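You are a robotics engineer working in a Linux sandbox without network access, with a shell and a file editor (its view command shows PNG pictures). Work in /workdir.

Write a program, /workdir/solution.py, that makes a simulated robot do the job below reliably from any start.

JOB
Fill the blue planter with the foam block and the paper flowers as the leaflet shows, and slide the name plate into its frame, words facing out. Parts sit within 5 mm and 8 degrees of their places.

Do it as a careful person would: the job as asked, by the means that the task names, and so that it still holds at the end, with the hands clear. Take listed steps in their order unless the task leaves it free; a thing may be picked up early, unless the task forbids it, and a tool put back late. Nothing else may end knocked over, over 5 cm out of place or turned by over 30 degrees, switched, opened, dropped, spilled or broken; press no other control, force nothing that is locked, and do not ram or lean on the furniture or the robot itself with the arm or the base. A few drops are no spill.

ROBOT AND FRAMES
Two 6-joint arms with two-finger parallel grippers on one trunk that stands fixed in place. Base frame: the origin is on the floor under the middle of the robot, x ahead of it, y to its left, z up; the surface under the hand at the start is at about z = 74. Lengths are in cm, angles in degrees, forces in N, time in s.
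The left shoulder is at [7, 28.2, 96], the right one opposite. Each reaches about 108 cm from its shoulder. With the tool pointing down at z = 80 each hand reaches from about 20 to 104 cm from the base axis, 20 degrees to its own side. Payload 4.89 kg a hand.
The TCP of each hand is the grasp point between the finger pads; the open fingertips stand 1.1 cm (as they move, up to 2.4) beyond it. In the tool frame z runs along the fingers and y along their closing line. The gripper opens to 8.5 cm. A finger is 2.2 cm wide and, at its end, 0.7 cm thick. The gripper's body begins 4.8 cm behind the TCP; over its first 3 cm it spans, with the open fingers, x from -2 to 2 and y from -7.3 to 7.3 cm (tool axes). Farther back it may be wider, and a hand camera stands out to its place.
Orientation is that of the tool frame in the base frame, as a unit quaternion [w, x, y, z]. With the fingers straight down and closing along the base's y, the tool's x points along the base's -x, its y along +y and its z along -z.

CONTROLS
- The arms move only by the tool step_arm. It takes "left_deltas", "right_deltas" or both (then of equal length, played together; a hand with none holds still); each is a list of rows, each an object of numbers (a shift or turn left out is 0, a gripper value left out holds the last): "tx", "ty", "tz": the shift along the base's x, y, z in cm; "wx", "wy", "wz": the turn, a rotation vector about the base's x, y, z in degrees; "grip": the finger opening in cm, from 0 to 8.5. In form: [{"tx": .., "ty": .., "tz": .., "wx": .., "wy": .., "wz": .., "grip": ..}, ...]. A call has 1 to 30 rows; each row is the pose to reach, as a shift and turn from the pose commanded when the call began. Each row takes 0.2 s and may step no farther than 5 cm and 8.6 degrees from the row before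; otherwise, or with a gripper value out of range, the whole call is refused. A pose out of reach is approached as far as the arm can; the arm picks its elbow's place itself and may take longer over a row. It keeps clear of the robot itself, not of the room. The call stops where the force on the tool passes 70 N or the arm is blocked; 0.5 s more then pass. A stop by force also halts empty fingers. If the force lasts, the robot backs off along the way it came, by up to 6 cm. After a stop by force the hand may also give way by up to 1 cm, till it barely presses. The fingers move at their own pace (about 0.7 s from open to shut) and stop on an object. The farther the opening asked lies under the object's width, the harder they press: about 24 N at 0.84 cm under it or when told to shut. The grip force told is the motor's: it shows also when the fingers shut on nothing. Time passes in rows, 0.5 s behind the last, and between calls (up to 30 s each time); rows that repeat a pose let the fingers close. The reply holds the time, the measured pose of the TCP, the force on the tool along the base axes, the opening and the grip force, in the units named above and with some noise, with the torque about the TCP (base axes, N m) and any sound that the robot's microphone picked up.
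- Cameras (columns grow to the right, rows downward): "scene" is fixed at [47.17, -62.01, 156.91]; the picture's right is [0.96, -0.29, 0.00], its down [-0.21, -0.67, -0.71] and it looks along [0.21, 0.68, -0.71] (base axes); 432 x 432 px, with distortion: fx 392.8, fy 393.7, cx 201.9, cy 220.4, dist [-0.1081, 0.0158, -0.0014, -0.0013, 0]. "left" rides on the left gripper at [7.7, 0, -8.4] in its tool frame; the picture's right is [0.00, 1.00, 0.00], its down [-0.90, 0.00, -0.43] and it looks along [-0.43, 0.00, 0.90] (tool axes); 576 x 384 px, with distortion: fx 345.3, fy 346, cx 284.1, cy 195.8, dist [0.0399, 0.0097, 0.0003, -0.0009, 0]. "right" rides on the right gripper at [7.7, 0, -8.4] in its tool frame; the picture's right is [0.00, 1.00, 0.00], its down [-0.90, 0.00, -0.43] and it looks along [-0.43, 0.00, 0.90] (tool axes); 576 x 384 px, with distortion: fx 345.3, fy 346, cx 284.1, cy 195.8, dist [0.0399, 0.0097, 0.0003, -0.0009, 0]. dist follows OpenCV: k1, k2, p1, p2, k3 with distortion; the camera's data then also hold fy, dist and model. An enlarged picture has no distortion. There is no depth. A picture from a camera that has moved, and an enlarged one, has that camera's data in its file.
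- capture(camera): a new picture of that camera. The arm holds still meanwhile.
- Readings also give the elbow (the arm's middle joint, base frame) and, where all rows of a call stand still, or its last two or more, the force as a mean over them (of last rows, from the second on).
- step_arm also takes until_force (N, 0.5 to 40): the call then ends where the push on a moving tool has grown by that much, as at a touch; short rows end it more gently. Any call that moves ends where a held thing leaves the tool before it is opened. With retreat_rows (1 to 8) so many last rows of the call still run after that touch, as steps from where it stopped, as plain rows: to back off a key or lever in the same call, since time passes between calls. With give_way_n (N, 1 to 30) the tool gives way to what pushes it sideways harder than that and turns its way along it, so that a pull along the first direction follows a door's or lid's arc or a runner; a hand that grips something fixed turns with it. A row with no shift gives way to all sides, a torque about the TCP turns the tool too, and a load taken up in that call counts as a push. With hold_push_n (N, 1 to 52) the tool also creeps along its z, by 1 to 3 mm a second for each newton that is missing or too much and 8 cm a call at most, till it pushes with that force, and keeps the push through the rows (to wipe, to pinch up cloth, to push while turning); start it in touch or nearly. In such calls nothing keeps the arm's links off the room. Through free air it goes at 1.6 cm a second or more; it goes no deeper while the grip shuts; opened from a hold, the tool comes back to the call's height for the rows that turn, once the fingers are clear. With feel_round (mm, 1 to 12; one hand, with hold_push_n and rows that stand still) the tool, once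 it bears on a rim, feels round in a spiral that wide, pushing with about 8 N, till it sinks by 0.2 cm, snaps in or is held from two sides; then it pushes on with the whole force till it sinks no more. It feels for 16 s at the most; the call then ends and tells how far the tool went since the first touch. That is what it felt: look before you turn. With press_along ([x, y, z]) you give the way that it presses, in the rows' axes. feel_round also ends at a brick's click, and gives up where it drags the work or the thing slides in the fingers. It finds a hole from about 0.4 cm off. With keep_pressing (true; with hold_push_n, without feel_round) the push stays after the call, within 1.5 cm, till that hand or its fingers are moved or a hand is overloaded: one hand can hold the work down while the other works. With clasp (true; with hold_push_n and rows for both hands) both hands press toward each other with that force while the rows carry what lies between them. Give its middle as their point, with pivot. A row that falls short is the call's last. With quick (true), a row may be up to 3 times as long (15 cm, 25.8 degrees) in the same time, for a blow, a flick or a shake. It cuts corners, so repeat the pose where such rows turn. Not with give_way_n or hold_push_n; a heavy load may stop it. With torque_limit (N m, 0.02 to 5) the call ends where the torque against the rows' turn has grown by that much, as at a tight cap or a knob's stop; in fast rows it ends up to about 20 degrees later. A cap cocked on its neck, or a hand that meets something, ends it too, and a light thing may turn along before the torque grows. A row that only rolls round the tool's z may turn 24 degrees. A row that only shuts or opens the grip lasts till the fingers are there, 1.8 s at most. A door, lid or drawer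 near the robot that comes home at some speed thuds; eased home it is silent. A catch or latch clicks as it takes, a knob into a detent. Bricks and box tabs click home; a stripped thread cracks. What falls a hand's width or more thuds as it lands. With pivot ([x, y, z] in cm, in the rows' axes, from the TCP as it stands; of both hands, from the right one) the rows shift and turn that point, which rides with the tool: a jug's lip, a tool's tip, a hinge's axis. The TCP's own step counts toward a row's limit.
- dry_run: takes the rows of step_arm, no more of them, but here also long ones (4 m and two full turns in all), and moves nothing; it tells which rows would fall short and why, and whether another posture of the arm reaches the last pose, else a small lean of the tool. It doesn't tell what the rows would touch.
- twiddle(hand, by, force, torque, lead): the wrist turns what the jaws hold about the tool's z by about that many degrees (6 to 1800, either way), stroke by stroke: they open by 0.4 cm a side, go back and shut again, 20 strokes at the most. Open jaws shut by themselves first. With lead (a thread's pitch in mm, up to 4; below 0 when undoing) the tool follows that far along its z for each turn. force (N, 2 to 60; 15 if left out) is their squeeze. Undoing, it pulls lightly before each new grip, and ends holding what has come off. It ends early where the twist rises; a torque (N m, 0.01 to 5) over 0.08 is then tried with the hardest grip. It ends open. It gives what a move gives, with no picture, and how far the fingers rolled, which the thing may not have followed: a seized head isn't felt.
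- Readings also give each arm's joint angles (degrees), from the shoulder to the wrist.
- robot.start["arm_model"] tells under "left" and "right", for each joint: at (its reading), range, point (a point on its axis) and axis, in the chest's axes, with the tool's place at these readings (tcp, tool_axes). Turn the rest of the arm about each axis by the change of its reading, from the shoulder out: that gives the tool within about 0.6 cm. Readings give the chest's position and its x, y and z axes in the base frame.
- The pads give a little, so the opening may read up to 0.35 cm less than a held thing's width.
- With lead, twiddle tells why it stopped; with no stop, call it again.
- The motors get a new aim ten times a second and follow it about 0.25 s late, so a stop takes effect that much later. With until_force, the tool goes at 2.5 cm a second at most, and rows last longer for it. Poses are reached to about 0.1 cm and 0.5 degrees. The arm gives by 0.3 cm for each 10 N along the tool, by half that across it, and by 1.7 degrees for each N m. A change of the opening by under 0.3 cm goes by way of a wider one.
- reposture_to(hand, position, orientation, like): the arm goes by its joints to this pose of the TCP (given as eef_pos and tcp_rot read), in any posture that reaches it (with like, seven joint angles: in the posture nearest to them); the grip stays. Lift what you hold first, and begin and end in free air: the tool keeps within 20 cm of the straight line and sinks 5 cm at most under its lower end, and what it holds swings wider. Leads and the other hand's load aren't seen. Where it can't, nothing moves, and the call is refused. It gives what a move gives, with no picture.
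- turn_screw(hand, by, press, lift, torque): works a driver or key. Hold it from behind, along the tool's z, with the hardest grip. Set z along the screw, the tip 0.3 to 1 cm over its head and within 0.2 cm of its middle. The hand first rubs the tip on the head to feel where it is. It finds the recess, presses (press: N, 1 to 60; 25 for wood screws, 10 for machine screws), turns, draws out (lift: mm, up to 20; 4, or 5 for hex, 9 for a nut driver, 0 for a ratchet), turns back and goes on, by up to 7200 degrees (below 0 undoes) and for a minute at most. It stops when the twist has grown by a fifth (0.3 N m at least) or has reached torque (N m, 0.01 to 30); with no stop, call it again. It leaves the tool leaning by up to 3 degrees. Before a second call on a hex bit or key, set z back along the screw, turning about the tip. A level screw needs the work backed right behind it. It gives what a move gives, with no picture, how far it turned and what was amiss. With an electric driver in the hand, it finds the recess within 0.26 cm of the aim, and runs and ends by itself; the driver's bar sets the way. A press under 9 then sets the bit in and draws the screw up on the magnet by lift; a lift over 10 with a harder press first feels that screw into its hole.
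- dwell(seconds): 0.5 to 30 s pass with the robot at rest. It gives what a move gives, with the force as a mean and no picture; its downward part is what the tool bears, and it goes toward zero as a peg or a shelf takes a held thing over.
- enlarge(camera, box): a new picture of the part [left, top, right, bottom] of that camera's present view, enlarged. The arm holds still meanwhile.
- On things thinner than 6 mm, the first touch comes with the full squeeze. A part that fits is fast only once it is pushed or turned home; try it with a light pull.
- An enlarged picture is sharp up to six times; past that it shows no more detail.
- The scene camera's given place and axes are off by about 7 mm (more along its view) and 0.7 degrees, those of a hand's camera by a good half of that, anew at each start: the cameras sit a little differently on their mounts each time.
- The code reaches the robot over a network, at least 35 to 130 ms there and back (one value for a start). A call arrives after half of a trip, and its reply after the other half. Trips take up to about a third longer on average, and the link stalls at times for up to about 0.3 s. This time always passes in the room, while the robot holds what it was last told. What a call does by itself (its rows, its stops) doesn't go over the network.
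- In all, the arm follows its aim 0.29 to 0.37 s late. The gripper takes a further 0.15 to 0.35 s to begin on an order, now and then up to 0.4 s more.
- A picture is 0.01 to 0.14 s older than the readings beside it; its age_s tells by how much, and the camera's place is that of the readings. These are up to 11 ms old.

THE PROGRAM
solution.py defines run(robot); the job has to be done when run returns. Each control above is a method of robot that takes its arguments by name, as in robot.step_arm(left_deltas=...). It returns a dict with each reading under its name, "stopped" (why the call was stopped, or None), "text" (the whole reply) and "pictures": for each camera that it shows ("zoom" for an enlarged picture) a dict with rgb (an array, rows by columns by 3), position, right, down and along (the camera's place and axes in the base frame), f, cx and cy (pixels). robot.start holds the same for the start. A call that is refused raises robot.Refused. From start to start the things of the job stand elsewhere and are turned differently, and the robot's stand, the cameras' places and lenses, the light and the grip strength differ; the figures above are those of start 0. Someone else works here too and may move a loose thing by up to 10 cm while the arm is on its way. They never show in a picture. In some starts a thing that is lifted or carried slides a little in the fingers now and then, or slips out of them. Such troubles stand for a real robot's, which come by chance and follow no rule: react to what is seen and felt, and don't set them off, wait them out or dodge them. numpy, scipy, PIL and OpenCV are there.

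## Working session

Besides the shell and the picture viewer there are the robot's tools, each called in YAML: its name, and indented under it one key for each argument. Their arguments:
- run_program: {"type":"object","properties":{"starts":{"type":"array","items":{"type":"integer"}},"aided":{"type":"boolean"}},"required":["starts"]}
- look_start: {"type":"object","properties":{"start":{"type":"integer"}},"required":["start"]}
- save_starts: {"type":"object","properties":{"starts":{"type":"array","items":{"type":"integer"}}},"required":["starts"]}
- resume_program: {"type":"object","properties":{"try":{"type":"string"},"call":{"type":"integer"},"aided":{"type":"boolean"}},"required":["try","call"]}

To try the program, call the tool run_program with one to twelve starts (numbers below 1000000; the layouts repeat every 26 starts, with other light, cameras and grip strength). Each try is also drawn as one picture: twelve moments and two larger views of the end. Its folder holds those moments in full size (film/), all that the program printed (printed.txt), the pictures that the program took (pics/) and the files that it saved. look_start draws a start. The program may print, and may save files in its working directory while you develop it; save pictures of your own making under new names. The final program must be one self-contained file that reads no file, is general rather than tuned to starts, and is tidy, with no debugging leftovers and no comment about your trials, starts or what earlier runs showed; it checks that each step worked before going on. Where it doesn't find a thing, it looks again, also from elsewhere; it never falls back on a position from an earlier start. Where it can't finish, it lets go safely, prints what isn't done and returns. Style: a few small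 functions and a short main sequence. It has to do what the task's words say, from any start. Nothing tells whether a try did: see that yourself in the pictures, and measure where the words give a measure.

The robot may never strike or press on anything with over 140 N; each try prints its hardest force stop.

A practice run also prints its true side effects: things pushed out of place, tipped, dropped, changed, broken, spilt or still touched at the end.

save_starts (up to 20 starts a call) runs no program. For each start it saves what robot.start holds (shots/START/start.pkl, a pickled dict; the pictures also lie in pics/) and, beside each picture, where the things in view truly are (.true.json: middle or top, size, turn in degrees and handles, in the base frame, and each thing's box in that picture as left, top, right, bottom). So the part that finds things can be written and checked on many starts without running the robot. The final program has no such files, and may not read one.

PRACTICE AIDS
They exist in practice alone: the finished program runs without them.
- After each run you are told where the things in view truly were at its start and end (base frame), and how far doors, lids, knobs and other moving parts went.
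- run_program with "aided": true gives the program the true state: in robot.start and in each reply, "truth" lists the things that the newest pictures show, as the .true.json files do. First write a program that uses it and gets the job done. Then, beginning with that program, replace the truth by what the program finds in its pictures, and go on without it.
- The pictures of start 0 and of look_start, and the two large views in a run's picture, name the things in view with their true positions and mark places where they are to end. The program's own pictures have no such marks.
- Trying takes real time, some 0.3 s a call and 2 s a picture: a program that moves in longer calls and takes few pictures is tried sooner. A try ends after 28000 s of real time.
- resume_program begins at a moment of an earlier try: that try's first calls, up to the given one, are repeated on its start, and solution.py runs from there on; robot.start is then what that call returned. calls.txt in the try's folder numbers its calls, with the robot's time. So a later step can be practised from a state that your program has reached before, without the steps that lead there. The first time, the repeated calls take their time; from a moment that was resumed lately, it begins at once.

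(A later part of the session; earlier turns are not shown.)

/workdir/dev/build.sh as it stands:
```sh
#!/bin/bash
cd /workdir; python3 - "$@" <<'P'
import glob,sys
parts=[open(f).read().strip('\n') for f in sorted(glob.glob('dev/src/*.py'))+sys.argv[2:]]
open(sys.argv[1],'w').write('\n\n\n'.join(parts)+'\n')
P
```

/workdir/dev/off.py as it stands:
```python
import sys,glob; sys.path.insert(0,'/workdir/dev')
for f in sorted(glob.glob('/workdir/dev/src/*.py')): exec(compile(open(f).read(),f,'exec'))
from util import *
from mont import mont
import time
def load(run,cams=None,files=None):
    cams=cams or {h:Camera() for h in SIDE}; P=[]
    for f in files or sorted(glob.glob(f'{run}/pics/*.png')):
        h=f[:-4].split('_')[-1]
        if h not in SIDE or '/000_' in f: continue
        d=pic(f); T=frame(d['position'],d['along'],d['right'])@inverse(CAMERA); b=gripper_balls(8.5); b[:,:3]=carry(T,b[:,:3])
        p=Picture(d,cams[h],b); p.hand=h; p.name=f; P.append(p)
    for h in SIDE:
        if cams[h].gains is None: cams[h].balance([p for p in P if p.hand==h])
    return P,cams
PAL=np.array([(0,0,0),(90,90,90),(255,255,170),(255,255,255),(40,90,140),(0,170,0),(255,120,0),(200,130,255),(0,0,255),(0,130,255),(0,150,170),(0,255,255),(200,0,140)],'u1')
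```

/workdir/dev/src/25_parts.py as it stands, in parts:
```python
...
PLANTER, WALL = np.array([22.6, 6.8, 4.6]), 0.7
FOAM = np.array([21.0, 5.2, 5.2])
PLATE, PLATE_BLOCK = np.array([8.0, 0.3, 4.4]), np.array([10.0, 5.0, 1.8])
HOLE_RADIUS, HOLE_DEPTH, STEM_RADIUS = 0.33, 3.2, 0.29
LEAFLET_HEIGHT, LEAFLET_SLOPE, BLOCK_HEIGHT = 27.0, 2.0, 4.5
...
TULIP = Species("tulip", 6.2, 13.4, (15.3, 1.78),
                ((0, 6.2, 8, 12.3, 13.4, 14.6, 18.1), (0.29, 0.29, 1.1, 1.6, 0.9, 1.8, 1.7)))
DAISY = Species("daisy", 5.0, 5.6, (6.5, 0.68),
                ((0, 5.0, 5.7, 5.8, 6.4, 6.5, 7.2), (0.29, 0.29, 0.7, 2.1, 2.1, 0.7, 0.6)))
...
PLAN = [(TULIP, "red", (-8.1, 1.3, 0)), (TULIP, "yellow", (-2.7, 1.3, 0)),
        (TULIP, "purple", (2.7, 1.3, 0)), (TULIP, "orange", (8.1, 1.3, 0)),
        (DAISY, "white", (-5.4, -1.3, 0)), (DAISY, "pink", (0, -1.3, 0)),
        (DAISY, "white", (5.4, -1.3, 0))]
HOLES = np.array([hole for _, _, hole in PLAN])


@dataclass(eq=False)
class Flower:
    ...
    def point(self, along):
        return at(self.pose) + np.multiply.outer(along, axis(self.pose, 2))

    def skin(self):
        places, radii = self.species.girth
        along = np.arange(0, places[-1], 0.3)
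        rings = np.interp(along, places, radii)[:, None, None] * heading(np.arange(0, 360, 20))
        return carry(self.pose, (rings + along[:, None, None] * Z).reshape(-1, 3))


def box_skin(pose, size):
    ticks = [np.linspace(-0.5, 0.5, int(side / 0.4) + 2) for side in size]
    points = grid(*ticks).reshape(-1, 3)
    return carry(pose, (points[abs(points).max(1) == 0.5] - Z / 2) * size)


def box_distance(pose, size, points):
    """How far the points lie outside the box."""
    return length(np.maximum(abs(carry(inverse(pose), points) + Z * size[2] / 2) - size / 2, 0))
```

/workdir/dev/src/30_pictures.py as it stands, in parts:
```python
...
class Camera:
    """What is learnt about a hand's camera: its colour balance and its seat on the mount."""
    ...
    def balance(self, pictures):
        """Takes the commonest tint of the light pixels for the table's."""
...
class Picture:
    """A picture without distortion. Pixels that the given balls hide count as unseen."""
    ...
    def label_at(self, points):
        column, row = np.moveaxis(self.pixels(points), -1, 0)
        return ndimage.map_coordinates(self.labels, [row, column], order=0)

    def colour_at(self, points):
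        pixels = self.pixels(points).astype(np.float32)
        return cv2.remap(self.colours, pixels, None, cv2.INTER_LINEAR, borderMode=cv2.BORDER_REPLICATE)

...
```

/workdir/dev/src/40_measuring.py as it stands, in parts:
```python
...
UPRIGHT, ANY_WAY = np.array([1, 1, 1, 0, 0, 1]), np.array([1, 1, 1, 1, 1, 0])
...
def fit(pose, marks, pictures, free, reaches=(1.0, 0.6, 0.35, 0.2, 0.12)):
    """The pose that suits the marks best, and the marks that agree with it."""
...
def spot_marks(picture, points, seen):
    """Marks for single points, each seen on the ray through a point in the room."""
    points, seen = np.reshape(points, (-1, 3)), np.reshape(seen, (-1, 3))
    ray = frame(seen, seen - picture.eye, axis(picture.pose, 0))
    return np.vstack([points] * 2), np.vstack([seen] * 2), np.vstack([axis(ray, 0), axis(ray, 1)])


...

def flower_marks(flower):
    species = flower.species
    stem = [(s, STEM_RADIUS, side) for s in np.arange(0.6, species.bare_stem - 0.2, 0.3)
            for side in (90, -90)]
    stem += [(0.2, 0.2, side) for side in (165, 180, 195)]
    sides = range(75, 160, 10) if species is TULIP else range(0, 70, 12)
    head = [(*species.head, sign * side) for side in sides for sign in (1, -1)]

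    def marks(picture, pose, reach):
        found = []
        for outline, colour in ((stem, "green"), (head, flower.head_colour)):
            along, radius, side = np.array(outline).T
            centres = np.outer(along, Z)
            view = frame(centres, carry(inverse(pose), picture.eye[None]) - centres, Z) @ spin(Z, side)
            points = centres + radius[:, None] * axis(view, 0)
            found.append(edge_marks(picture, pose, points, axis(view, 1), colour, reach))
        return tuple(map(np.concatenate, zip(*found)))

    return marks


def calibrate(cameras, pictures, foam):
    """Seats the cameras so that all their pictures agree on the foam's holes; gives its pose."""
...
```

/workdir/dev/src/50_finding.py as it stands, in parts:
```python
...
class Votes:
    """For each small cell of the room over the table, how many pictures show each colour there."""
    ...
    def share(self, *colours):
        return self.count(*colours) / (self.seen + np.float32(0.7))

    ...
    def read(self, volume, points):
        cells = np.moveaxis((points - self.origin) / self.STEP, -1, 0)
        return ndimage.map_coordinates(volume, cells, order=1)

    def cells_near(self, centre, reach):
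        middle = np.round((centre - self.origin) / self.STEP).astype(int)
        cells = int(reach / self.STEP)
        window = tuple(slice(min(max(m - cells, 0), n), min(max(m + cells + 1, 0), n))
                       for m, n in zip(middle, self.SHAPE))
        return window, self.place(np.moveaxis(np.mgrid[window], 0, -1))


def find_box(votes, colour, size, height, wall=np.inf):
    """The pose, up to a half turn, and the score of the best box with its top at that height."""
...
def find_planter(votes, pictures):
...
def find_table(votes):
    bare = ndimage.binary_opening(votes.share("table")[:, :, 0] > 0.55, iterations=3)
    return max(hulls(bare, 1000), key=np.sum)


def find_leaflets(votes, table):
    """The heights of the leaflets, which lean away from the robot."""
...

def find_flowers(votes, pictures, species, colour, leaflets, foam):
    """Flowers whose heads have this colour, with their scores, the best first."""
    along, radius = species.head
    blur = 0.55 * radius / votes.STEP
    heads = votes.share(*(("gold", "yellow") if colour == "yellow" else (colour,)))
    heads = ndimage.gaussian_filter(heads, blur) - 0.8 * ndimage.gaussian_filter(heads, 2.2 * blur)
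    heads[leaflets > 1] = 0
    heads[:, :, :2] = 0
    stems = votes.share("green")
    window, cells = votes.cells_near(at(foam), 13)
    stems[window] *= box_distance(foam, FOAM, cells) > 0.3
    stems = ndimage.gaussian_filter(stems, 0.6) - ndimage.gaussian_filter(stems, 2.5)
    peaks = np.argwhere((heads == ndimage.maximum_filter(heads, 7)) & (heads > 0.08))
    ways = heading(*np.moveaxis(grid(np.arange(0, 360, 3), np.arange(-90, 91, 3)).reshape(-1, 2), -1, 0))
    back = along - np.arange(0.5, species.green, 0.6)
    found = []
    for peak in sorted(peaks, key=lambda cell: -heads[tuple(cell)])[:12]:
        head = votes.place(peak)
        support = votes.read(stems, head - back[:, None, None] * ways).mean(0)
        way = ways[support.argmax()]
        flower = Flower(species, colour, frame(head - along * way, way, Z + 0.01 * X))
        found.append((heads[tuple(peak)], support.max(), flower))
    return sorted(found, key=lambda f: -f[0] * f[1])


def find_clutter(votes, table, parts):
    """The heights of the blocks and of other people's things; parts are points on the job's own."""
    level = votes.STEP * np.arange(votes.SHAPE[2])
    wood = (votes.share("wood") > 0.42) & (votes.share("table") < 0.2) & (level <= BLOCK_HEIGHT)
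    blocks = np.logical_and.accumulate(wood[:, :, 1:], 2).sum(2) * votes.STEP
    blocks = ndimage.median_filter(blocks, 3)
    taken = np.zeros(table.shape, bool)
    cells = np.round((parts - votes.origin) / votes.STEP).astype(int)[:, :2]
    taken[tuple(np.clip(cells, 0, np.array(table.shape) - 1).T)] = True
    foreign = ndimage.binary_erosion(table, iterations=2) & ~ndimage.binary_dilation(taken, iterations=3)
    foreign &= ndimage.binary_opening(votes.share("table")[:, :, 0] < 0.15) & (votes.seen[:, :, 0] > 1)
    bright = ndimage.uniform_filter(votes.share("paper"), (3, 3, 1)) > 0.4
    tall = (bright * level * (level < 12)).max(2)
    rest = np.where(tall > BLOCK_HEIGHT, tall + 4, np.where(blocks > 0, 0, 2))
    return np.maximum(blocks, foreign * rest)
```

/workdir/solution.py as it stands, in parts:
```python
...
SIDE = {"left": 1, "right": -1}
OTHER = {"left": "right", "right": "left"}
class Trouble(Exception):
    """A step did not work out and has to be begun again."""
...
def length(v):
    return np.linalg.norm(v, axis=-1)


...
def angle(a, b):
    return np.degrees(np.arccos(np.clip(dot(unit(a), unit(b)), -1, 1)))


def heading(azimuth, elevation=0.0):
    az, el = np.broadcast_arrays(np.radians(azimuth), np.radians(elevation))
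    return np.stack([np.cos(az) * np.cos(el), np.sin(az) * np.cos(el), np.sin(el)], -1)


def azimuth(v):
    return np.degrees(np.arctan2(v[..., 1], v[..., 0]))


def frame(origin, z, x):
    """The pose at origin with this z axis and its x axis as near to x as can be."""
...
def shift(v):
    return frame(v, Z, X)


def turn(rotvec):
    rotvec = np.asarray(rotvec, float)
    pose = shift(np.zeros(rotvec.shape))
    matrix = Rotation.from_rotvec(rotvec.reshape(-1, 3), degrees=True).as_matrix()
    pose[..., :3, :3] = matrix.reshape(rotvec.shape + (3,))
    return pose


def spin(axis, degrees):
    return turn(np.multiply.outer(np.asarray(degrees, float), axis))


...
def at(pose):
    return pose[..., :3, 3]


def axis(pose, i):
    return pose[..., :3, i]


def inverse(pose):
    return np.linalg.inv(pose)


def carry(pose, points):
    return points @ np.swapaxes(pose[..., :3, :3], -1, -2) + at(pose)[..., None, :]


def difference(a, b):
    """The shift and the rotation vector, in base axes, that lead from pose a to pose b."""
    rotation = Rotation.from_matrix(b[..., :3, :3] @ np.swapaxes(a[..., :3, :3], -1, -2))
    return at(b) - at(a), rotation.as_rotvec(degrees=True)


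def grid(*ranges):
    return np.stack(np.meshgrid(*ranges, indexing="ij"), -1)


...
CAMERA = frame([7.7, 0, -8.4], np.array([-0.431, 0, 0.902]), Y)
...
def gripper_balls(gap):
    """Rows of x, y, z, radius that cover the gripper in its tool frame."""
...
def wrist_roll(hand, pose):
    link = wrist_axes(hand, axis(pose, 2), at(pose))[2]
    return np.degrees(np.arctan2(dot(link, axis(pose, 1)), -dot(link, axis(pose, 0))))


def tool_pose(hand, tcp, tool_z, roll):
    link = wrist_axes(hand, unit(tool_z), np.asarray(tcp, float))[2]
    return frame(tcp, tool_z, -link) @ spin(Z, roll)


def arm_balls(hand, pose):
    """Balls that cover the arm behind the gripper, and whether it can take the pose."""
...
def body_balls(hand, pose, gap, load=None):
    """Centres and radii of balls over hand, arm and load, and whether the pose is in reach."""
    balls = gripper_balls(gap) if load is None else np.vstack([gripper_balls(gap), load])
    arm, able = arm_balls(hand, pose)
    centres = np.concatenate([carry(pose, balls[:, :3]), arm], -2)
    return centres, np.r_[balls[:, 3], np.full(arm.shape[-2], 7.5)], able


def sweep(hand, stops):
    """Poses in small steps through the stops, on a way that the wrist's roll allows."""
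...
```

```bash
cd /workdir && python3 - <<'E'
f='dev/src/25_parts.py'; s=open(f).read()
s=s.replace('''HOLE_RADIUS, HOLE_DEPTH''','''SLOT, POST_TOP, LEDGE, FLOOR = np.array([8.12, 0.42]), -0.6, -3.15, -4.0    # heights from the rim
DOT, LINE_END = np.array([0, -0.15, -0.85]), np.array([2.93, -0.15, -2.31])     # the plate's print
HOLE_RADIUS, HOLE_DEPTH''')
s=s.replace('''HOLES = np.array([hole for _, _, hole in PLAN])
''','''HOLES = np.array([hole for _, _, hole in PLAN])
PLATE_HOME = shift([0, -(PLANTER[1] + SLOT[1]) / 2, LEDGE + PLATE[2]])
FOAM_HOME = shift([0, 0, FLOOR + FOAM[2]])
''')
s=s.replace('''    def skin(self):
        places, radii = self.species.girth
        along = np.arange(0, places[-1], 0.3)
''','''    def balls(self):
        places, radii = self.species.girth
        along = np.arange(0.3, places[-1] - radii[-1] + 0.3, 0.6)
        return np.c_[self.point(along), np.interp(along, places, radii)]

    def skin(self, start=0):
        places, radii = self.species.girth
        along = np.arange(start, places[-1], 0.3)
''')
s=s.replace('''def box_distance(''','''def box_balls(pose, size):
    radius = max(size[1] / 2, 0.7)
    ticks = [np.linspace(-1, 1, int(side / radius) + 1) * max(side / 2 - 0.85 * radius, 0) for side in size]
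    centres = np.unique(grid(*ticks).reshape(-1, 3), axis=0) - Z * size[2] / 2
    return np.c_[carry(pose, centres), np.full(len(centres), radius)]


def moved(pose, balls):
    return np.c_[carry(pose, balls[:, :3]), balls[:, 3]]


def box_distance(''')
open(f,'w').write(s)

f='dev/src/40_measuring.py'; s=open(f).read()
s=s.replace('''def flower_marks(flower):''','''def print_marks(picture, pose, reach):
    """Marks for the red dot and the two ends of the red line of words on the plate."""
    step, margin = 0.04, reach + 0.8
    patch = grid(np.arange(-3 - margin, 3 + margin, step), [DOT[1]],
                 np.arange(LINE_END[2] - margin, DOT[2] + margin, step))[:, 0]
    there = carry(pose, patch)
    red, green, blue = np.moveaxis(picture.colour_at(there) + 8, -1, 0)
    ink = ndimage.gaussian_filter(np.log(red * blue / green ** 2), 1)
    ink = (ink > np.median(ink) + 0.16) & (red > blue) & (picture.label_at(there) > 0)
    blobs, count = ndimage.label(ndimage.binary_closing(ink, np.ones((14, 1))))
    points, seen = [], []
    for index in range(1, count + 1):
        cells = patch[ink & (blobs == index)]
        if len(cells) > 200:
            centre = cells.mean(0)
            way = np.linalg.svd(cells - centre, full_matrices=False)[2][0]
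            along = (cells - centre) @ (way := way * np.sign(way[0]))
            first, last = np.percentile(along, [0.1, 99.9])
            if 0.8 < (last - first) / (2 * LINE_END[0]) < 1.25:
                points += [LINE_END * [-1, 1, 1], LINE_END]
                seen += [centre + first * way, centre + last * way]
            elif last - first < 1.4 and len(cells) * step ** 2 > 0.6 * (last - first) ** 2:
                points.append(DOT)
                seen.append(centre)
    return spot_marks(picture, points, carry(pose, np.reshape(seen, (-1, 3))))


def flower_marks(flower):''')
open(f,'w').write(s)

f='dev/src/50_finding.py'; s=open(f).read()
a=s.index('def find_flowers'); b=s.index('def find_clutter')
s=s[:a]+'''def likeness(flower, pictures):
    """How much the pictures look like the flower at its pose, from 0 to 1."""
    along, radius = flower.species.head
    stem = flower.point(np.arange(0.4, flower.species.green - 0.2, 0.3))
    head = flower.point(along) + 0.55 * radius * np.vstack([np.eye(3), -np.eye(3)])
    colours = [flower.head_colour] + (["gold", "yellow"] if flower.head_colour in ("gold", "yellow") else [])
    score = 1
    for points, wanted in ((stem, ["green"]), (head, colours)):
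        labels = np.array([p.label_at(points) for p in pictures])
        hits = np.isin(labels, [LABEL[colour] for colour in wanted]).sum(0)
        score *= np.mean(hits / (np.count_nonzero(labels, axis=0) + 0.3))
    return score


def petal_colour(daisy, pictures):
    ring = carry(daisy.pose, 1.4 * heading(np.arange(0, 360, 10)) + 6.1 * Z)
    labels = np.array([p.label_at(ring) for p in pictures])
    return "pink" if np.sum(labels == LABEL["pink"]) > 0.15 * np.count_nonzero(labels) else "white"


def find_flowers(votes, pictures, species, colour, room, foam):
    """Loose flowers whose heads have this colour and lie where there is room, the best first."""
    along, radius = species.head
    blur = 0.55 * radius / votes.STEP
    heads = votes.share(*(("gold", "yellow") if colour in ("gold", "yellow") else (colour,)))
    heads = room * (ndimage.gaussian_filter(heads, blur) - 0.8 * ndimage.gaussian_filter(heads, 2.2 * blur))
    stems = votes.share("green")
    window, cells = votes.cells_near(at(foam), 13)
    stems[window] *= box_distance(foam, FOAM, cells) > 0.3
    stems = ndimage.gaussian_filter(stems, 0.6) - ndimage.gaussian_filter(stems, 2.5)
    peaks = np.argwhere((heads == ndimage.maximum_filter(heads, 7)) & (heads > 0.13))
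    ways = heading(*grid(np.arange(0, 360, 3), np.arange(-90, 91, 3)).reshape(-1, 2).T)
    back = along - np.arange(0.5, species.green, 0.6)
    found = []
    for peak in sorted(peaks, key=lambda cell: -heads[tuple(cell)])[:10]:
        head = votes.place(peak)
        way = ways[votes.read(stems, head - back[:, None, None] * ways).mean(0).argmax()]
        flower = Flower(species, colour, frame(head - along * way, way, Z + 0.01 * X))
        flower.pose = fit(flower.pose, flower_marks(flower), pictures, ANY_WAY)[0]
        if species is DAISY:
            flower.colour = petal_colour(flower, pictures)
        found.append((likeness(flower, pictures), flower))
    return [flower for score, flower in sorted(found, key=lambda pair: -pair[0]) if score > 0.35]


'''+s[b:]
s+='''

def relief(votes, heights):
    """Points over the tops and sides of a map of heights."""
    level = np.arange(0, heights.max() + votes.STEP, votes.STEP)
    top, foot = heights[..., None], ndimage.minimum_filter(heights, 3)[..., None]
    return votes.place(np.argwhere((top > 0) & (level < top + 0.25) & (level > foot - 0.26)))
'''
open(f,'w').write(s)
E
cat > dev/src/55_scene.py <<'E'
class Scene:
    """Where everything is, as a set of pictures shows it."""

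    def __init__(self, pictures, table):
        votes = Votes(pictures, table)
        top = find_table(votes)
        leaflets = find_leaflets(votes, top)
        self.table = table
        self.planter = find_planter(votes, pictures)
        self.foam = self.find_foam(votes, pictures)
        self.block = find_box(votes, "wood", PLATE_BLOCK, PLATE_BLOCK[2])[0]
        self.plate = self.block @ shift(Z * (0.7 + PLATE[2] - PLATE_BLOCK[2]))
        self.planted = {}
        self.loose = []
        self.find_flowers(votes, pictures, leaflets)
        self.clutter = np.empty((0, 3))
        heights = find_clutter(votes, top & (leaflets == 0), self.points())
        self.clutter = relief(votes, np.maximum(leaflets, heights))
        self.clutter = self.clutter[box_distance(self.block @ shift(3 * Z), PLATE_BLOCK + 3 * Z, self.clutter) > 1.2]
        self.ground = votes.place(np.argwhere(ndimage.binary_erosion(top, iterations=4)[..., None]))

    def find_foam(self, votes, pictures):
        pose = find_foam(votes, pictures, FOAM[2])
        if length((at(pose) - at(self.planter))[:2]) < 1.5:
            pose = pose @ shift(Z * (PLANTER[2] + FLOOR))
        return fit(pose, hole_marks, pictures, UPRIGHT, (1.0, 0.3))[0]

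    def find_flowers(self, votes, pictures, leaflets):
        for index, (species, colour, _) in enumerate(PLAN if self.foam_is_home() else []):
            flower = Flower(species, colour, self.home(index))
            flower.pose = fit(flower.pose, flower_marks(flower), pictures, ANY_WAY)[0]
            if likeness(flower, pictures) > 0.35 and self.stands_in(flower, index):
                self.planted[index] = flower
        level = votes.STEP * np.arange(votes.SHAPE[2])
        room = (leaflets < 1)[..., None] & (level > 0.7)
        for species, colour in [(TULIP, colour) for _, colour, _ in PLAN[:4]] + [(DAISY, "gold")]:
            free = room & (level < (11 if species is DAISY else 20))
            for flower in find_flowers(votes, pictures, species, colour, free, self.foam):
                head = flower.point(species.head[0])
                apart = all(length(head - other.point(other.species.head[0])) > 1.4 + other.species.head[1]
                            for other in self.flowers())
                if apart and self.lacks(flower):
                    self.loose.append(flower)

    def flowers(self):
        return [*self.planted.values(), *self.loose]

    def lacks(self, flower):
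        wanted = sum(colour == flower.colour for _, colour, _ in PLAN)
        return sum(other.colour == flower.colour for other in self.flowers()) < wanted

    def home(self, index):
        return self.foam @ shift(HOLES[index] - HOLE_DEPTH * Z) @ spin(Z, -90)

    def stands_in(self, flower, index):
        tip = at(flower.pose) - at(self.home(index))
        return length(tip[:2]) < 0.6 and tip[2] < HOLE_DEPTH - 0.3 and angle(axis(flower.pose, 2), Z) < 10

    def foam_is_home(self):
        off, twist = difference(self.planter @ FOAM_HOME, self.foam)
        return length(off) < 0.45 and length(twist) < 4

    def points(self, without=()):
        boxes = {"planter": (self.planter, PLANTER), "foam": (self.foam, FOAM),
                 "block": (self.block, PLATE_BLOCK), "plate": (self.plate, PLATE)}
        return np.vstack([self.clutter, *(box_skin(*box) for name, box in boxes.items() if name not in without),
                          *(flower.skin() for flower in self.flowers() if flower not in without)])
E
cat > dev/src/60_moving.py <<'E'
# ---------------------------------------------------------------- moving and looking

ROW_KEYS = ("tx", "ty", "tz", "wx", "wy", "wz")
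WIDE_OPEN, HIGH = 8.5, 108.0


def parking(hand):
    return tool_pose(hand, [40, 48 * SIDE[hand], HIGH], -Z, 0)


def line(a, b, step=0.5):
    """Poses from a to b in a straight line."""
    way, twist = difference(a, b)
    t = np.linspace(0, 1, int(max(length(way) / step, length(twist) / (4 * step))) + 2)[1:, None]
    poses = turn(t * twist) @ a
    poses[:, :3, 3] = at(a) + t * way
    return poses


class Arms:
    """The robot's readings, its plain moves and its cameras."""

    def __init__(self, robot):
        self.robot, self.reading = robot, robot.start
        self.cameras = {hand: Camera() for hand in SIDE}
        self.aim = {hand: self.pose(hand) for hand in SIDE}
        self.load = dict.fromkeys(SIDE)     # balls over what a hand holds, in its tool frame

    def pose(self, hand):
        pose = shift(self.reading[f"{hand}_eef_pos"])
        pose[:3, :3] = Rotation.from_quat(np.roll(self.reading[f"{hand}_tcp_rot"], -1)).as_matrix()
        return pose

    def gap(self, hand):
        return self.reading[f"{hand}_finger_gap"]

    def balls(self, hand):
        return np.column_stack(body_balls(hand, self.pose(hand), self.gap(hand))[:2])

    def follow(self, hand, poses, **options):
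        """Runs through the poses, and tells whether the hand got to the end."""
        poses = np.concatenate([poses, poses[-1:]])
        for part in np.array_split(poses, len(poses) // 28 + 1):
            rows = [dict(zip(ROW_KEYS, row)) for row in np.hstack(difference(self.aim[hand], part)).tolist()]
            self.reading = self.robot.step_arm(**{f"{hand}_deltas": rows}, **options)
            miss, twist = difference(part[-1], self.pose(hand))
            if self.reading["stopped"] or length(miss) > 0.8 or length(twist) > 3:
                self.aim[hand] = self.pose(hand)
                if "left the tool" in str(self.reading["stopped"]):
                    self.load[hand] = None
                    raise Trouble("a thing slipped out of the fingers")
                return False
            self.aim[hand] = shift(0.25 * miss) @ part[-1]
        return True

    def slide(self, hand, goal, force=None):
        """Goes straight to the goal, if a force is given only until it meets so much."""
        if force:
            return self.follow(hand, line(self.aim[hand], goal, 0.4), until_force=force)
        return self.follow(hand, line(self.aim[hand], goal, 1.2))

    def grip(self, hand, opening):
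        self.reading = self.robot.step_arm(**{f"{hand}_deltas": [{"grip": float(opening)}] * 2})
        self.load[hand] = None

    def take(self, hand, width, balls):
        """Shuts the fingers on a thing of this width, and tells whether they hold it."""
        self.grip(hand, 0)
        if max(width - 0.5, 0.1) < self.gap(hand) < width + 0.5:
            self.load[hand] = moved(inverse(self.pose(hand)), balls)
        return self.load[hand] is not None

    def picture(self, hand, points=None):
        """A new picture of the hand's camera, enlarged round the points if there are any."""
        if points is None:
            data = self.robot.capture(camera=hand)["pictures"][hand]
        else:
            lens = self.robot.start["pictures"][hand]
            local = carry(inverse(self.pose(hand) @ CAMERA @ self.cameras[hand].seat), points)
            pixels = lens["f"] * local[:, :2] / local[:, 2:] + [lens["cx"], lens["cy"]]
            whole = np.array(lens["rgb"].shape[1::-1])
            half = (np.ptp(pixels, axis=0) / 2 + 2.5 * lens["f"] / local[:, 2].min()) / whole
            half = np.clip(half.max(), 0.1, 0.5) * whole
            centre = np.clip((pixels.min(0) + pixels.max(0)) / 2, half, whole - half)
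            box = np.r_[centre - half, centre + half].round().astype(int).tolist()
            data = self.robot.enlarge(camera=hand, box=box)["pictures"]["zoom"]
        return Picture(data, self.cameras[hand], self.balls(hand)[:len(gripper_balls(0))])


class Rig(Arms):
    """Arms that find their way through the scene."""

    scene = None

    def room(self, hand, poses, gap=None, load=None, points=None, alone=False):
        """How much room hand, arm and load have at each pose; less than none if out of reach."""
        centres, radii, able = body_balls(hand, poses, self.gap(hand) if gap is None else gap, load)
        centres, room = centres[able], np.full(able.shape, -9.0)
        spare = np.full(centres.shape[:-1], 4.0)
        if self.scene:
            tree = cKDTree(self.scene.points() if points is None else points)
            for i, radius in enumerate(radii):
                spare[:, i] = tree.query(centres[:, i], distance_upper_bound=1.1 * radius + 3)[0] - 1.1 * radius
            spare = np.minimum(spare, centres[..., 2] - radii - self.scene.table + 0.3)
        for ball in [] if alone else self.balls(OTHER[hand]):
            spare = np.minimum(spare, length(centres - ball[:3]) - radii - ball[3] - 1)
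        room[able] = np.minimum(spare.min(-1), 3)
        return room

    def routes(self, hand, goal):
        """Ways to the goal, the plain ones first."""
        def raised(pose, height):
            for blend in (0, 0.3, 0.6, 1):
                place = at(pose) + blend * 0.3 * (at(parking(hand)) - at(pose))
                stop = tool_pose(hand, [*place[:2], max(place[2], height)],
                                 axis(pose, 2) * (1 - blend) - Z * blend, wrist_roll(hand, pose))
                if arm_balls(hand, stop)[1]:
                    break
            return stop

        start = self.aim[hand]
        yield [start, goal]
        for height in (HIGH - 20, HIGH - 12, HIGH - 4, HIGH + 2):
            yield [start, raised(start, height), raised(goal, height), goal]
        random = np.random.default_rng(0)
        for _ in range(60):
            place = random.uniform([35, -30, HIGH - 15], [70, 50, HIGH + 8]) * [1, SIDE[hand], 1]
            middle = tool_pose(hand, place, -Z, wrist_roll(hand, (start, goal)[random.integers(2)]))
            ends = [raised(pose @ shift(-Z * random.uniform(0, 8)), random.uniform(HIGH - 25, HIGH))
                    for pose in (start, goal)]
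            yield [start, ends[0], middle, ends[1], goal]

    def go(self, hand, goal, without=()):
        """Brings the hand to the goal through free air."""
        points = self.scene.points(without) if self.scene else None
        for stops in self.routes(hand, goal):
            poses = np.concatenate([[self.aim[hand]], sweep(hand, stops)])
            room = self.room(hand, poses, load=self.load[hand], points=points)
            enough = np.full(len(poses), 1.5)
            travelled = np.r_[0, np.cumsum(length(np.diff(at(poses), axis=0)))]
            for end, distance in ((room[0], travelled), (room[-1], travelled[-1] - travelled)):
                enough = np.minimum(enough, end - 0.15 + np.maximum(distance - 3, 0) * 0.2)
            if np.all(room >= enough) and room[-1] > -0.3:
                if not self.follow(hand, np.concatenate([poses[1:], [goal]])):
                    raise Trouble(f"the {hand} arm was held up: {self.reading['stopped']}")
                return
        other = OTHER[hand]
        if self.load[other] is not None or length(at(self.pose(other)) - at(parking(other))) < 2:
            raise Trouble(f"there is no free way for the {hand} arm")
        self.park(other)
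        self.go(hand, goal, without)

    def park(self, hand, without=()):
        if length(at(self.pose(hand)) - at(parking(hand))) > 2:
            self.go(hand, parking(hand), without)

    def viewpoint(self, hand, targets, ways, distance, without):
        """The cost and pose for the hand to see the targets, as nearly as can be from one of the ways."""
        centre, points = targets.mean(0), self.scene.points(without)
        sides = heading(*grid(np.arange(0, 360, 10), np.arange(24, 90, 8)).reshape(-1, 2).T)
        cost = angle(sides[:, None], np.reshape(ways, (-1, 3))).min(1)
        sides, cost = sides[cost < 65], cost[cost < 65]
        eyes = centre + distance * sides
        sight = targets + np.linspace(0.05, 0.9, 30)[:, None, None, None] * (eyes[:, None] - targets)
        hidden = cKDTree(points).query(sight, distance_upper_bound=0.6)[0] < 0.6
        for ball in self.balls(OTHER[hand]):
            hidden |= length(sight - ball[:3]) < ball[3]
        cost += 120 * hidden.any(0).mean(-1)
        poses = frame(eyes, -sides, X)[:, None] @ spin(Z, np.arange(0, 360, 30)) @ inverse(CAMERA)
        cost = (cost[:, None] + 0.04 * abs(wrist_roll(hand, poses) - wrist_roll(hand, self.aim[hand]))
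                + 0.1 * angle(axis(poses, 2), -Z))
        cost[self.room(hand, poses, WIDE_OPEN, alone=self.load[OTHER[hand]] is None) < 2] = np.inf
        return cost.min(), poses.reshape(-1, 4, 4)[cost.argmin()]

    def look(self, hands, targets, ways, distance=26, without=(), enlarged=True):
        """A picture of the targets by whichever of the hands sees them best."""
        views = {hand: self.viewpoint(hand, targets, ways, distance, without) for hand in hands}
        hand = min(views, key=lambda h: views[h][0] + 0.2 * length(at(views[h][1]) - at(self.pose(h))))
        if views[hand][0] == np.inf:
            raise Trouble("there is no place to look from")
        if self.gap(hand) < WIDE_OPEN - 0.5:
            self.grip(hand, WIDE_OPEN)
        self.go(hand, views[hand][1], without if self.load[OTHER[hand]] is not None else ())
        return self.picture(hand, targets if enlarged else None)
E
cat > dev/src/70_survey.py <<'E'
# ---------------------------------------------------------------- the survey

TABLE_GUESS = 74.0
# Where a hand looks from: x, y to its own side, the camera's side, and the tool's lean along x and y.
LOOKOUTS = [(50, 34, 180, 0, 0), (50, 6, 180, 0.2, 0), (68, -4, 90, 0, -0.35),
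            (72, 14, 270, 0, 0), (90, 22, 90, 0.45, 0), (78, 40, 90, 0, -0.1)]


def overview(rig, offset):
    pictures = []
    for hand, side in SIDE.items():
        rig.park(OTHER[hand])
        rig.grip(hand, WIDE_OPEN)
        for x, y, camera, lean_x, lean_y in LOOKOUTS:
            rig.go(hand, frame(offset + [x, side * y - 4, HIGH], np.array([lean_x, side * lean_y, -1]),
                               heading(side * camera)))
            pictures.append(rig.picture(hand))
        if rig.cameras[hand].gains is None:
            rig.cameras[hand].balance(pictures[-len(LOOKOUTS):])
    return pictures


def first_survey(rig, pictures):
    """Calibrates the cameras on the foam's holes, from afar and then from close by."""
    cameras = list(rig.cameras.values())
    foam = find_foam(Votes(pictures, TABLE_GUESS), pictures, FOAM[2])
    foam = calibrate(cameras, pictures, foam)[0]
    rig.scene = Scene(pictures, at(foam)[2] - FOAM[2])
    for hand in ("right", "left"):
        for way, distance in ((heading(-120, 45), 28), (Z, 21), (heading(120, 45), 28)):
            pictures.append(rig.look([hand], carry(foam, HOLES), way, distance, enlarged=False))
    foam, counts, error = calibrate(cameras, pictures, foam)
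    note("calibrated", counts, round(error, 3), at(foam))
    if min(counts) < 30 or error > 0.03:
        rig.scene = None
        raise Trouble("the cameras do not agree")
    rig.scene = Scene(pictures, at(foam)[2] - FOAM[2])


def survey(rig, turn_number):
    """Looks over the whole table, each time from somewhat different places."""
    pictures = overview(rig, 2.5 * heading(140 * turn_number) * (turn_number > 0))
    if rig.scene is None:
        first_survey(rig, pictures)
    else:
        rig.scene = Scene(pictures, rig.scene.table)
E
cat > dev/rec.py <<'E'
import pickle, time
LOG = []
def note(*a):
    with np.printoptions(precision=2, suppress=True, linewidth=200):
        LOG.append(f"[{STATE['n']}] " + " ".join(str(x) for x in a))
    open("log.txt", "w").write("\n".join(LOG) + "\n")
STATE = {"n": 0}
class Recorder:
    def __init__(self, robot):
        self.robot, self.start, self.Refused, self.calls = robot, robot.start, robot.Refused, []
        pickle.dump(robot.start, open("start.pkl", "wb"))
    def __getattr__(self, name):
        def call(**k):
            r = getattr(self.robot, name)(**k)
            STATE["n"] += 1
            c = dict(r); c["pictures"] = {n: {a: b for a, b in p.items() if a != "rgb"} for n, p in r.get("pictures", {}).items()}
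            self.calls.append((name, k, c))
            extra = [l for l in r["text"].split("\n") if not l.startswith(("left_", "right_", "chest", "time")) and "joints allow" not in l]
            if name == "step_arm" and (r["stopped"] or extra): note("  robot:", r["stopped"], str(extra)[:300])
            return r
        return call
_run = run
def run(robot):
    rec = Recorder(robot); t = time.process_time()
    try:
        _run(rec)
    finally:
        note("cpu", round(time.process_time() - t), "robot time", rec.calls[-1][2].get("time"))
        pickle.dump(rec.calls, open("calls.pkl", "wb"))
E
cat > dev/p6.py <<'E'
def run(robot):
    rig = Rig(robot)
    for hand in SIDE:
        rig.slide(hand, frame([*at(rig.pose(hand))[:2], HIGH], -Z, -X))
    rig.go("left", parking("left"))
    survey(rig, 0)
    s = rig.scene
    note("table", s.table, "planter", at(s.planter), azimuth(axis(s.planter, 0)), "foam", at(s.foam), azimuth(axis(s.foam, 0)))
    for f in s.loose: note(f, f.point(9 if f.species is TULIP else 3.65), azimuth(axis(f.pose, 2)) + 90, angle(axis(f.pose, 2), Z))
    pickle.dump({h: (c.gains, c.seat) for h, c in rig.cameras.items()}, open("cams.pkl", "wb"))
    p = s.plate if axis(s.plate, 1)[0] > 0 else s.plate @ spin(Z, 180)
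    t = carry(p, np.array([LINE_END, LINE_END * [-1, 1, 1], DOT]))
    pics = [rig.look(list(SIDE), t, heading(azimuth(-axis(p, 1)) + a, 42), without=["plate"]) for a in (-30, 30)]
    p, m = fit(p, print_marks, pics, UPRIGHT)
    note("plate", at(p), azimuth(axis(p, 0)), len(m))
E
dev/build.sh solution.py dev/p6.py dev/rec.py && python3 -c "
import solution" && cat > tmp/t.py <<'E'
exec(open('/workdir/dev/off.py').read())
for s in (0,5,13,19):
    P,c=load(f'runs/008_start{s}'); t=time.time()
    foam=find_foam(Votes(P,74.),P,5.2); foam,cn,rms=calibrate(list(c.values()),P,foam); S=Scene(P,at(foam)[2]-5.2)
    print(s,time.time()-t,len(S.clutter),[(str(f),round(likeness(f,P),2),f.point(9 if f.species is TULIP else 3.65).round()) for f in S.loose])
for h,s in SIDE.items():
    for x,y,c,lx,ly in LOOKOUTS:
        T=frame([x,s*y-4,HIGH],np.array([lx,s*ly,-1]),heading(s*c)); print(h,arm_balls(h,T)[1],wrist_roll(h,T).round())
E
python3 tmp/t.py
```

```text
0 7.158747434616089 33420 [('red tulip', np.float64(0.9), array([81., 36., 75.])), ('yellow tulip', np.float64(0.92), array([85., 13., 75.])), ('purple tulip', np.float64(0.9), array([87., 23., 75.])), ('orange tulip', np.float64(0.72), array([54., 21., 75.])), ('white daisy', np.float64(0.68), array([ 80., -33.,  75.])), ('pink daisy', np.float64(0.4), array([ 60., -27.,  75.]))]
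5 7.121105670928955 24194 [('red tulip', np.float64(0.9), array([93., 12., 77.])), ('yellow tulip', np.float64(0.9), array([86., -1., 75.])), ('purple tulip', np.float64(0.86), array([93., 16., 75.])), ('orange tulip', np.float64(0.92), array([66.,  8., 75.])), ('pink daisy', np.float64(0.71), array([ 92., -44.,  75.])), ('white daisy', np.float64(0.52), array([ 70., -43.,  75.]))]
13 7.898057460784912 28293 [('red tulip', np.float64(0.88), array([65.,  5., 80.])), ('yellow tulip', np.float64(0.87), array([82., -0., 75.])), ('purple tulip', np.float64(0.84), array([78.,  3., 75.])), ('orange tulip', np.float64(0.78), array([83., 10., 75.])), ('pink daisy', np.float64(0.64), array([ 65., -43.,  75.])), ('white daisy', np.float64(0.61), array([ 95., -30.,  75.])), ('white daisy', np.float64(0.54), array([ 83., -16.,  75.]))]
19 8.044623613357544 24472 [('red tulip', np.float64(0.62), array([90., -1., 78.])), ('yellow tulip', np.float64(0.85), array([ 83., -19.,  87.])), ('purple tulip', np.float64(0.93), array([64., 12., 78.])), ('orange tulip', np.float64(0.54), array([ 57., -14.,  78.])), ('white daisy', np.float64(0.67), array([ 63., -47.,  78.])), ('white daisy', np.float64(0.58), array([ 84., -47.,  78.])), ('pink daisy', np.float64(0.52), array([ 68., -23.,  80.]))]
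left True 2.0
left True -31.0
left True 65.0
left True -105.0
left True 83.0
left True 98.0
right True -12.0
right True 23.0
right True -71.0
right True 99.0
right True -88.0
right True -104.0
```

run_program:
  starts: [22]

```text
start 22: the program crashed; ended at 120 s after 42 calls; force stops 0; side effects: none; picture: runs/009_start22/film.png
truly, at the start (base frame, cm): blue planter middle [85.1, 8.6, 76.3], turned 90.0 degrees; dry foam block middle [70.2, 8.7, 76.6], turned 94.0 degrees; red crepe tulip middle [85.2, 38.7, 75.0], turned 0.0 degrees; yellow crepe tulip middle [90.6, 30.1, 75.2], turned 174.0 degrees; purple crepe tulip middle [61.2, 29.4, 75.2], turned 180.0 degrees; orange crepe tulip middle [79.3, 16.9, 80.8], turned 16.0 degrees; white crepe daisy middle [79.8, -27.0, 75.2], turned 93.0 degrees; pink crepe daisy middle [64.4, -20.8, 75.2], turned -113.0 degrees; white crepe daisy middle [98.8, -19.2, 75.2], turned -178.0 degrees; name plate middle [65.2, -9.0, 76.9], turned -51.0 degrees; stem block middle [75.4, 32.1, 76.2], turned -89.0 degrees; slotted block middle [65.2, -9.0, 74.9], turned -51.0 degrees; stem block middle [79.8, -15.0, 75.7], turned -90.0 degrees; brass bush middle [69.8, -36.0, 74.9], turned -90.0 degrees; black shafted roller middle [80.8, -35.5, 80.8], turned -90.0 degrees
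truly, at the end (base frame, cm): blue planter middle [85.1, 8.6, 76.3], turned 90.0 degrees; dry foam block middle [70.2, 8.7, 76.6], turned 94.0 degrees; red crepe tulip middle [85.2, 38.7, 75.0], turned 0.0 degrees; yellow crepe tulip middle [90.6, 30.1, 75.2], turned 174.0 degrees; purple crepe tulip middle [61.2, 29.4, 75.2], turned 180.0 degrees; orange crepe tulip middle [79.3, 16.9, 80.8], turned 16.0 degrees; white crepe daisy middle [79.8, -27.0, 75.2], turned 93.0 degrees; pink crepe daisy middle [64.4, -20.8, 75.2], turned -113.0 degrees; white crepe daisy middle [98.8, -19.2, 75.2], turned -178.0 degrees; name plate middle [65.2, -9.0, 76.9], turned -51.0 degrees; stem block middle [75.4, 32.1, 76.2], turned -89.0 degrees; slotted block middle [65.2, -9.0, 74.9], turned -51.0 degrees; stem block middle [79.8, -15.0, 75.7], turned -90.0 degrees
Traceback (most recent call last):
  File "solution.py", line 1047, in run
    _run(rec)
    ~~~~^^^^^
  File "solution.py", line 1010, in run
    survey(rig, 0)
    ~~~~~~^^^^^^^^
  File "solution.py", line 1000, in survey
    first_survey(rig, pictures)
    ~~~~~~~~~~~~^^^^^^^^^^^^^^^
  File "solution.py", line 987, in first_survey
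    pictures.append(rig.look([hand], carry(foam, HOLES), way, distance, enlarged=False))
                    ~~~~~~~~^^^^^^^^^^^^^^^^^^^^^^^^^^^^^^^^^^^^^^^^^^^^^^^^^^^^^^^^^^^
  File "solution.py", line 953, in look
    self.go(hand, views[hand][1], without if self.load[OTHER[hand]] is not None else ())
    ~~~~~~~^^^^^^^^^^^^^^^^^^^^^^^^^^^^^^^^^^^^^^^^^^^^^^^^^^^^^^^^^^^^^^^^^^^^^^^^^^^^^
  File "solution.py", line 915, in go
    raise Trouble(f"the {hand} arm was held up: {self.reading['stopped']}")
<run_path>.Trouble: the right arm was held up: None
```

```bash
cd /workdir && cat runs/009_start22/log.txt; cat > dev/calls.py <<'E'
import pickle,sys,numpy as np
C=pickle.load(open(sys.argv[1]+'/calls.pkl','rb')); a,b=int(sys.argv[2]),int(sys.argv[3])
for i,(n,k,r) in list(enumerate(C,1))[(a-1 if a>0 else a):(b if b else None)]:
    if n!='step_arm': print(i,n,k); continue
    h='left' if 'left_deltas' in k else 'right'; R=k[h+'_deltas']
    print(i,h,len(R),[round(v,2) for v in R[-1].values()],{a:b for a,b in k.items() if 'deltas' not in a} or '','->',r[h+'_eef_pos'],'gap',r[h+'_finger_gap'],'F',r[h+'_wrist_force'],(r['stopped'] or '')[:40],*([r[h+'_joint angles'],r[h+'_tcp_rot']] if len(sys.argv)>4 else []))
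E
python3 dev/calls.py runs/009_start22 -5 0 j; python3 -c "
import pickle
print(pickle.load(open('runs/009_start22/calls.pkl','rb'))[-1][2]['text'][:900]); print([(j['range']) for j in pickle.load(open('runs/009_start22/start.pkl','rb'))['arm_model']['right']['joints']])"; wc -l dev/src/*
```

```text
[42]   robot: None ["right hand out of reach, approached as far as the arm can: row 14 (row 14: the arm would meet the robot's body; short by 1.1 cm and 6.0 degrees)"]
[42] cpu 9 robot time 120.4
38 right 25 [-13.61, 45.42, -13.88, 6.63, -16.1, -11.1]  -> [64.41, 1.48, 94.1] gap 8.53 F [0.7, -0.1, 0.0]  [25.4, 28.1, 0.0, 93.0, 141.5, 87.9, -53.9] [0.177, -0.63, 0.756, -0.027]
39 capture {'camera': 'right'}
40 right 15 [4.24, 9.85, -4.53, -39.86, 8.96, 35.54]  -> [68.64, 11.21, 89.57] gap 8.53 F [0.2, 0.0, 0.0]  [37.7, 55.3, 0.0, 46.2, 98.3, 113.3, -81.7] [0.102, 0.848, -0.489, 0.177]
41 capture {'camera': 'right'}
42 right 16 [-6.95, 8.07, 0.72, -43.2, -10.07, 35.38]  -> [62.34, 18.6, 90.29] gap 8.53 F [-0.3, -0.7, -0.6]  [52.2, 62.0, 0.0, 45.3, 96.3, 149.5, -99.2] [0.273, 0.85, -0.166, 0.42]
time: 120.4
left_eef_pos: [40.04, 47.98, 108.04]
left_tcp_rot: [0.001, -0.283, 0.959, -0.001]
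left_wrist_force: [-0.2, 0.3, -0.9]
left_ft_torque: [0.01, -0.02, -0.02]
left_finger_gap: 8.53
left_grip_force: 0.1
left_joint angles: [-32.8, -24.0, 0.0, 117.8, 93.8, 89.9, 0.1]
left_elbow: [-7.86, 32.05, 134.65]
right_eef_pos: [62.34, 18.6, 90.29]
right_tcp_rot: [0.273, 0.85, -0.166, 0.42]
right_wrist_force: [-0.3, -0.7, -0.6]
right_ft_torque: [-0.01, -0.01, 0.0]
right_finger_gap: 8.53
right_grip_force: 0.0
right_joint angles: [52.2, 62.0, 0.0, 45.3, 96.3, 149.5, -99.2]
right_elbow: [28.55, -11.9, 115.75]
right hand out of reach, approached as far as the arm can: row 14 (row 14: the arm would meet the robot's body; short by 1.1 cm and 6.0 degrees)
right joints allow a turn about the tool's z of: [120.0, 0.0]
chest position: [0.0, -0.0, 96.0]
chest axes: [[1.0, 0.0, 0.0], [0.0, 1.0, 0.0], [0.0,
  110 dev/src/10_geometry.py
   83 dev/src/20_arm.py
   83 dev/src/25_parts.py
   93 dev/src/30_pictures.py
  157 dev/src/40_measuring.py
  167 dev/src/50_finding.py
   67 dev/src/55_scene.py
  184 dev/src/60_moving.py
   46 dev/src/70_survey.py
  990 totalTraceback (most recent call last):
  File "<string>", line 3, in <module>
    print(pickle.load(open('runs/009_start22/calls.pkl','rb'))[-1][2]['text'][:900]); print([(j['range']) for j in pickle.load(open('runs/009_start22/start.pkl','rb'))['arm_model']['right']['joints']])
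                                                                                                                   ~~~~~~~~~~~~~~~~~~~~~~~~~~~~~~~~~~~~~~~~~~~~~~~~~~~~~~~~~~~~~~~~~~~~~~~~~~^^^^^^^^^^
KeyError: 'joints'
```

```bash
cd /workdir && cat > dev/p7.py <<'E'
def run(robot):
    import pickle
    rig = Rig(robot)
    for hand in SIDE:
        rig.slide(hand, frame([*at(rig.pose(hand))[:2], HIGH], -Z, -X))
    for h in SIDE: rig.go(h, parking(h))
    r = np.random.default_rng(int(abs(robot.start["left_eef_pos"][0]) * 100)); out = []
    while len(out) < 450:
        h = ["left", "right"][len(out) % 2]
        p = r.uniform([28, -30, 76], [100, 52, 110]) * [1, SIDE[h], 1]
        T = tool_pose(h, p, heading(r.uniform(0, 360), -r.uniform(22, 90)), r.uniform(-168, 168))
        if not arm_balls(h, T)[1]: continue
        mid = tool_pose(h, [62, 22 * SIDE[h], 105], -Z, wrist_roll(h, T) / 2)
        P = sweep(h, [mid, T])
        if not arm_balls(h, P)[1].all(): continue
        P = np.concatenate([[mid], P[np.linspace(0, len(P) - 1, min(len(P), 8)).astype(int)]])
        rows = [dict(zip(ROW_KEYS, x)) for x in np.hstack(difference(rig.aim[h], P)).tolist()]
        try: t = robot.dry_run(**{h + "_deltas": rows})["text"]
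        except robot.Refused as e: t = "REFUSED " + str(e)
        out.append((h, P, t))
    pickle.dump(out, open("dry.pkl", "wb"))
E
dev/build.sh solution.py dev/p7.py
```

```text
(no output)
```

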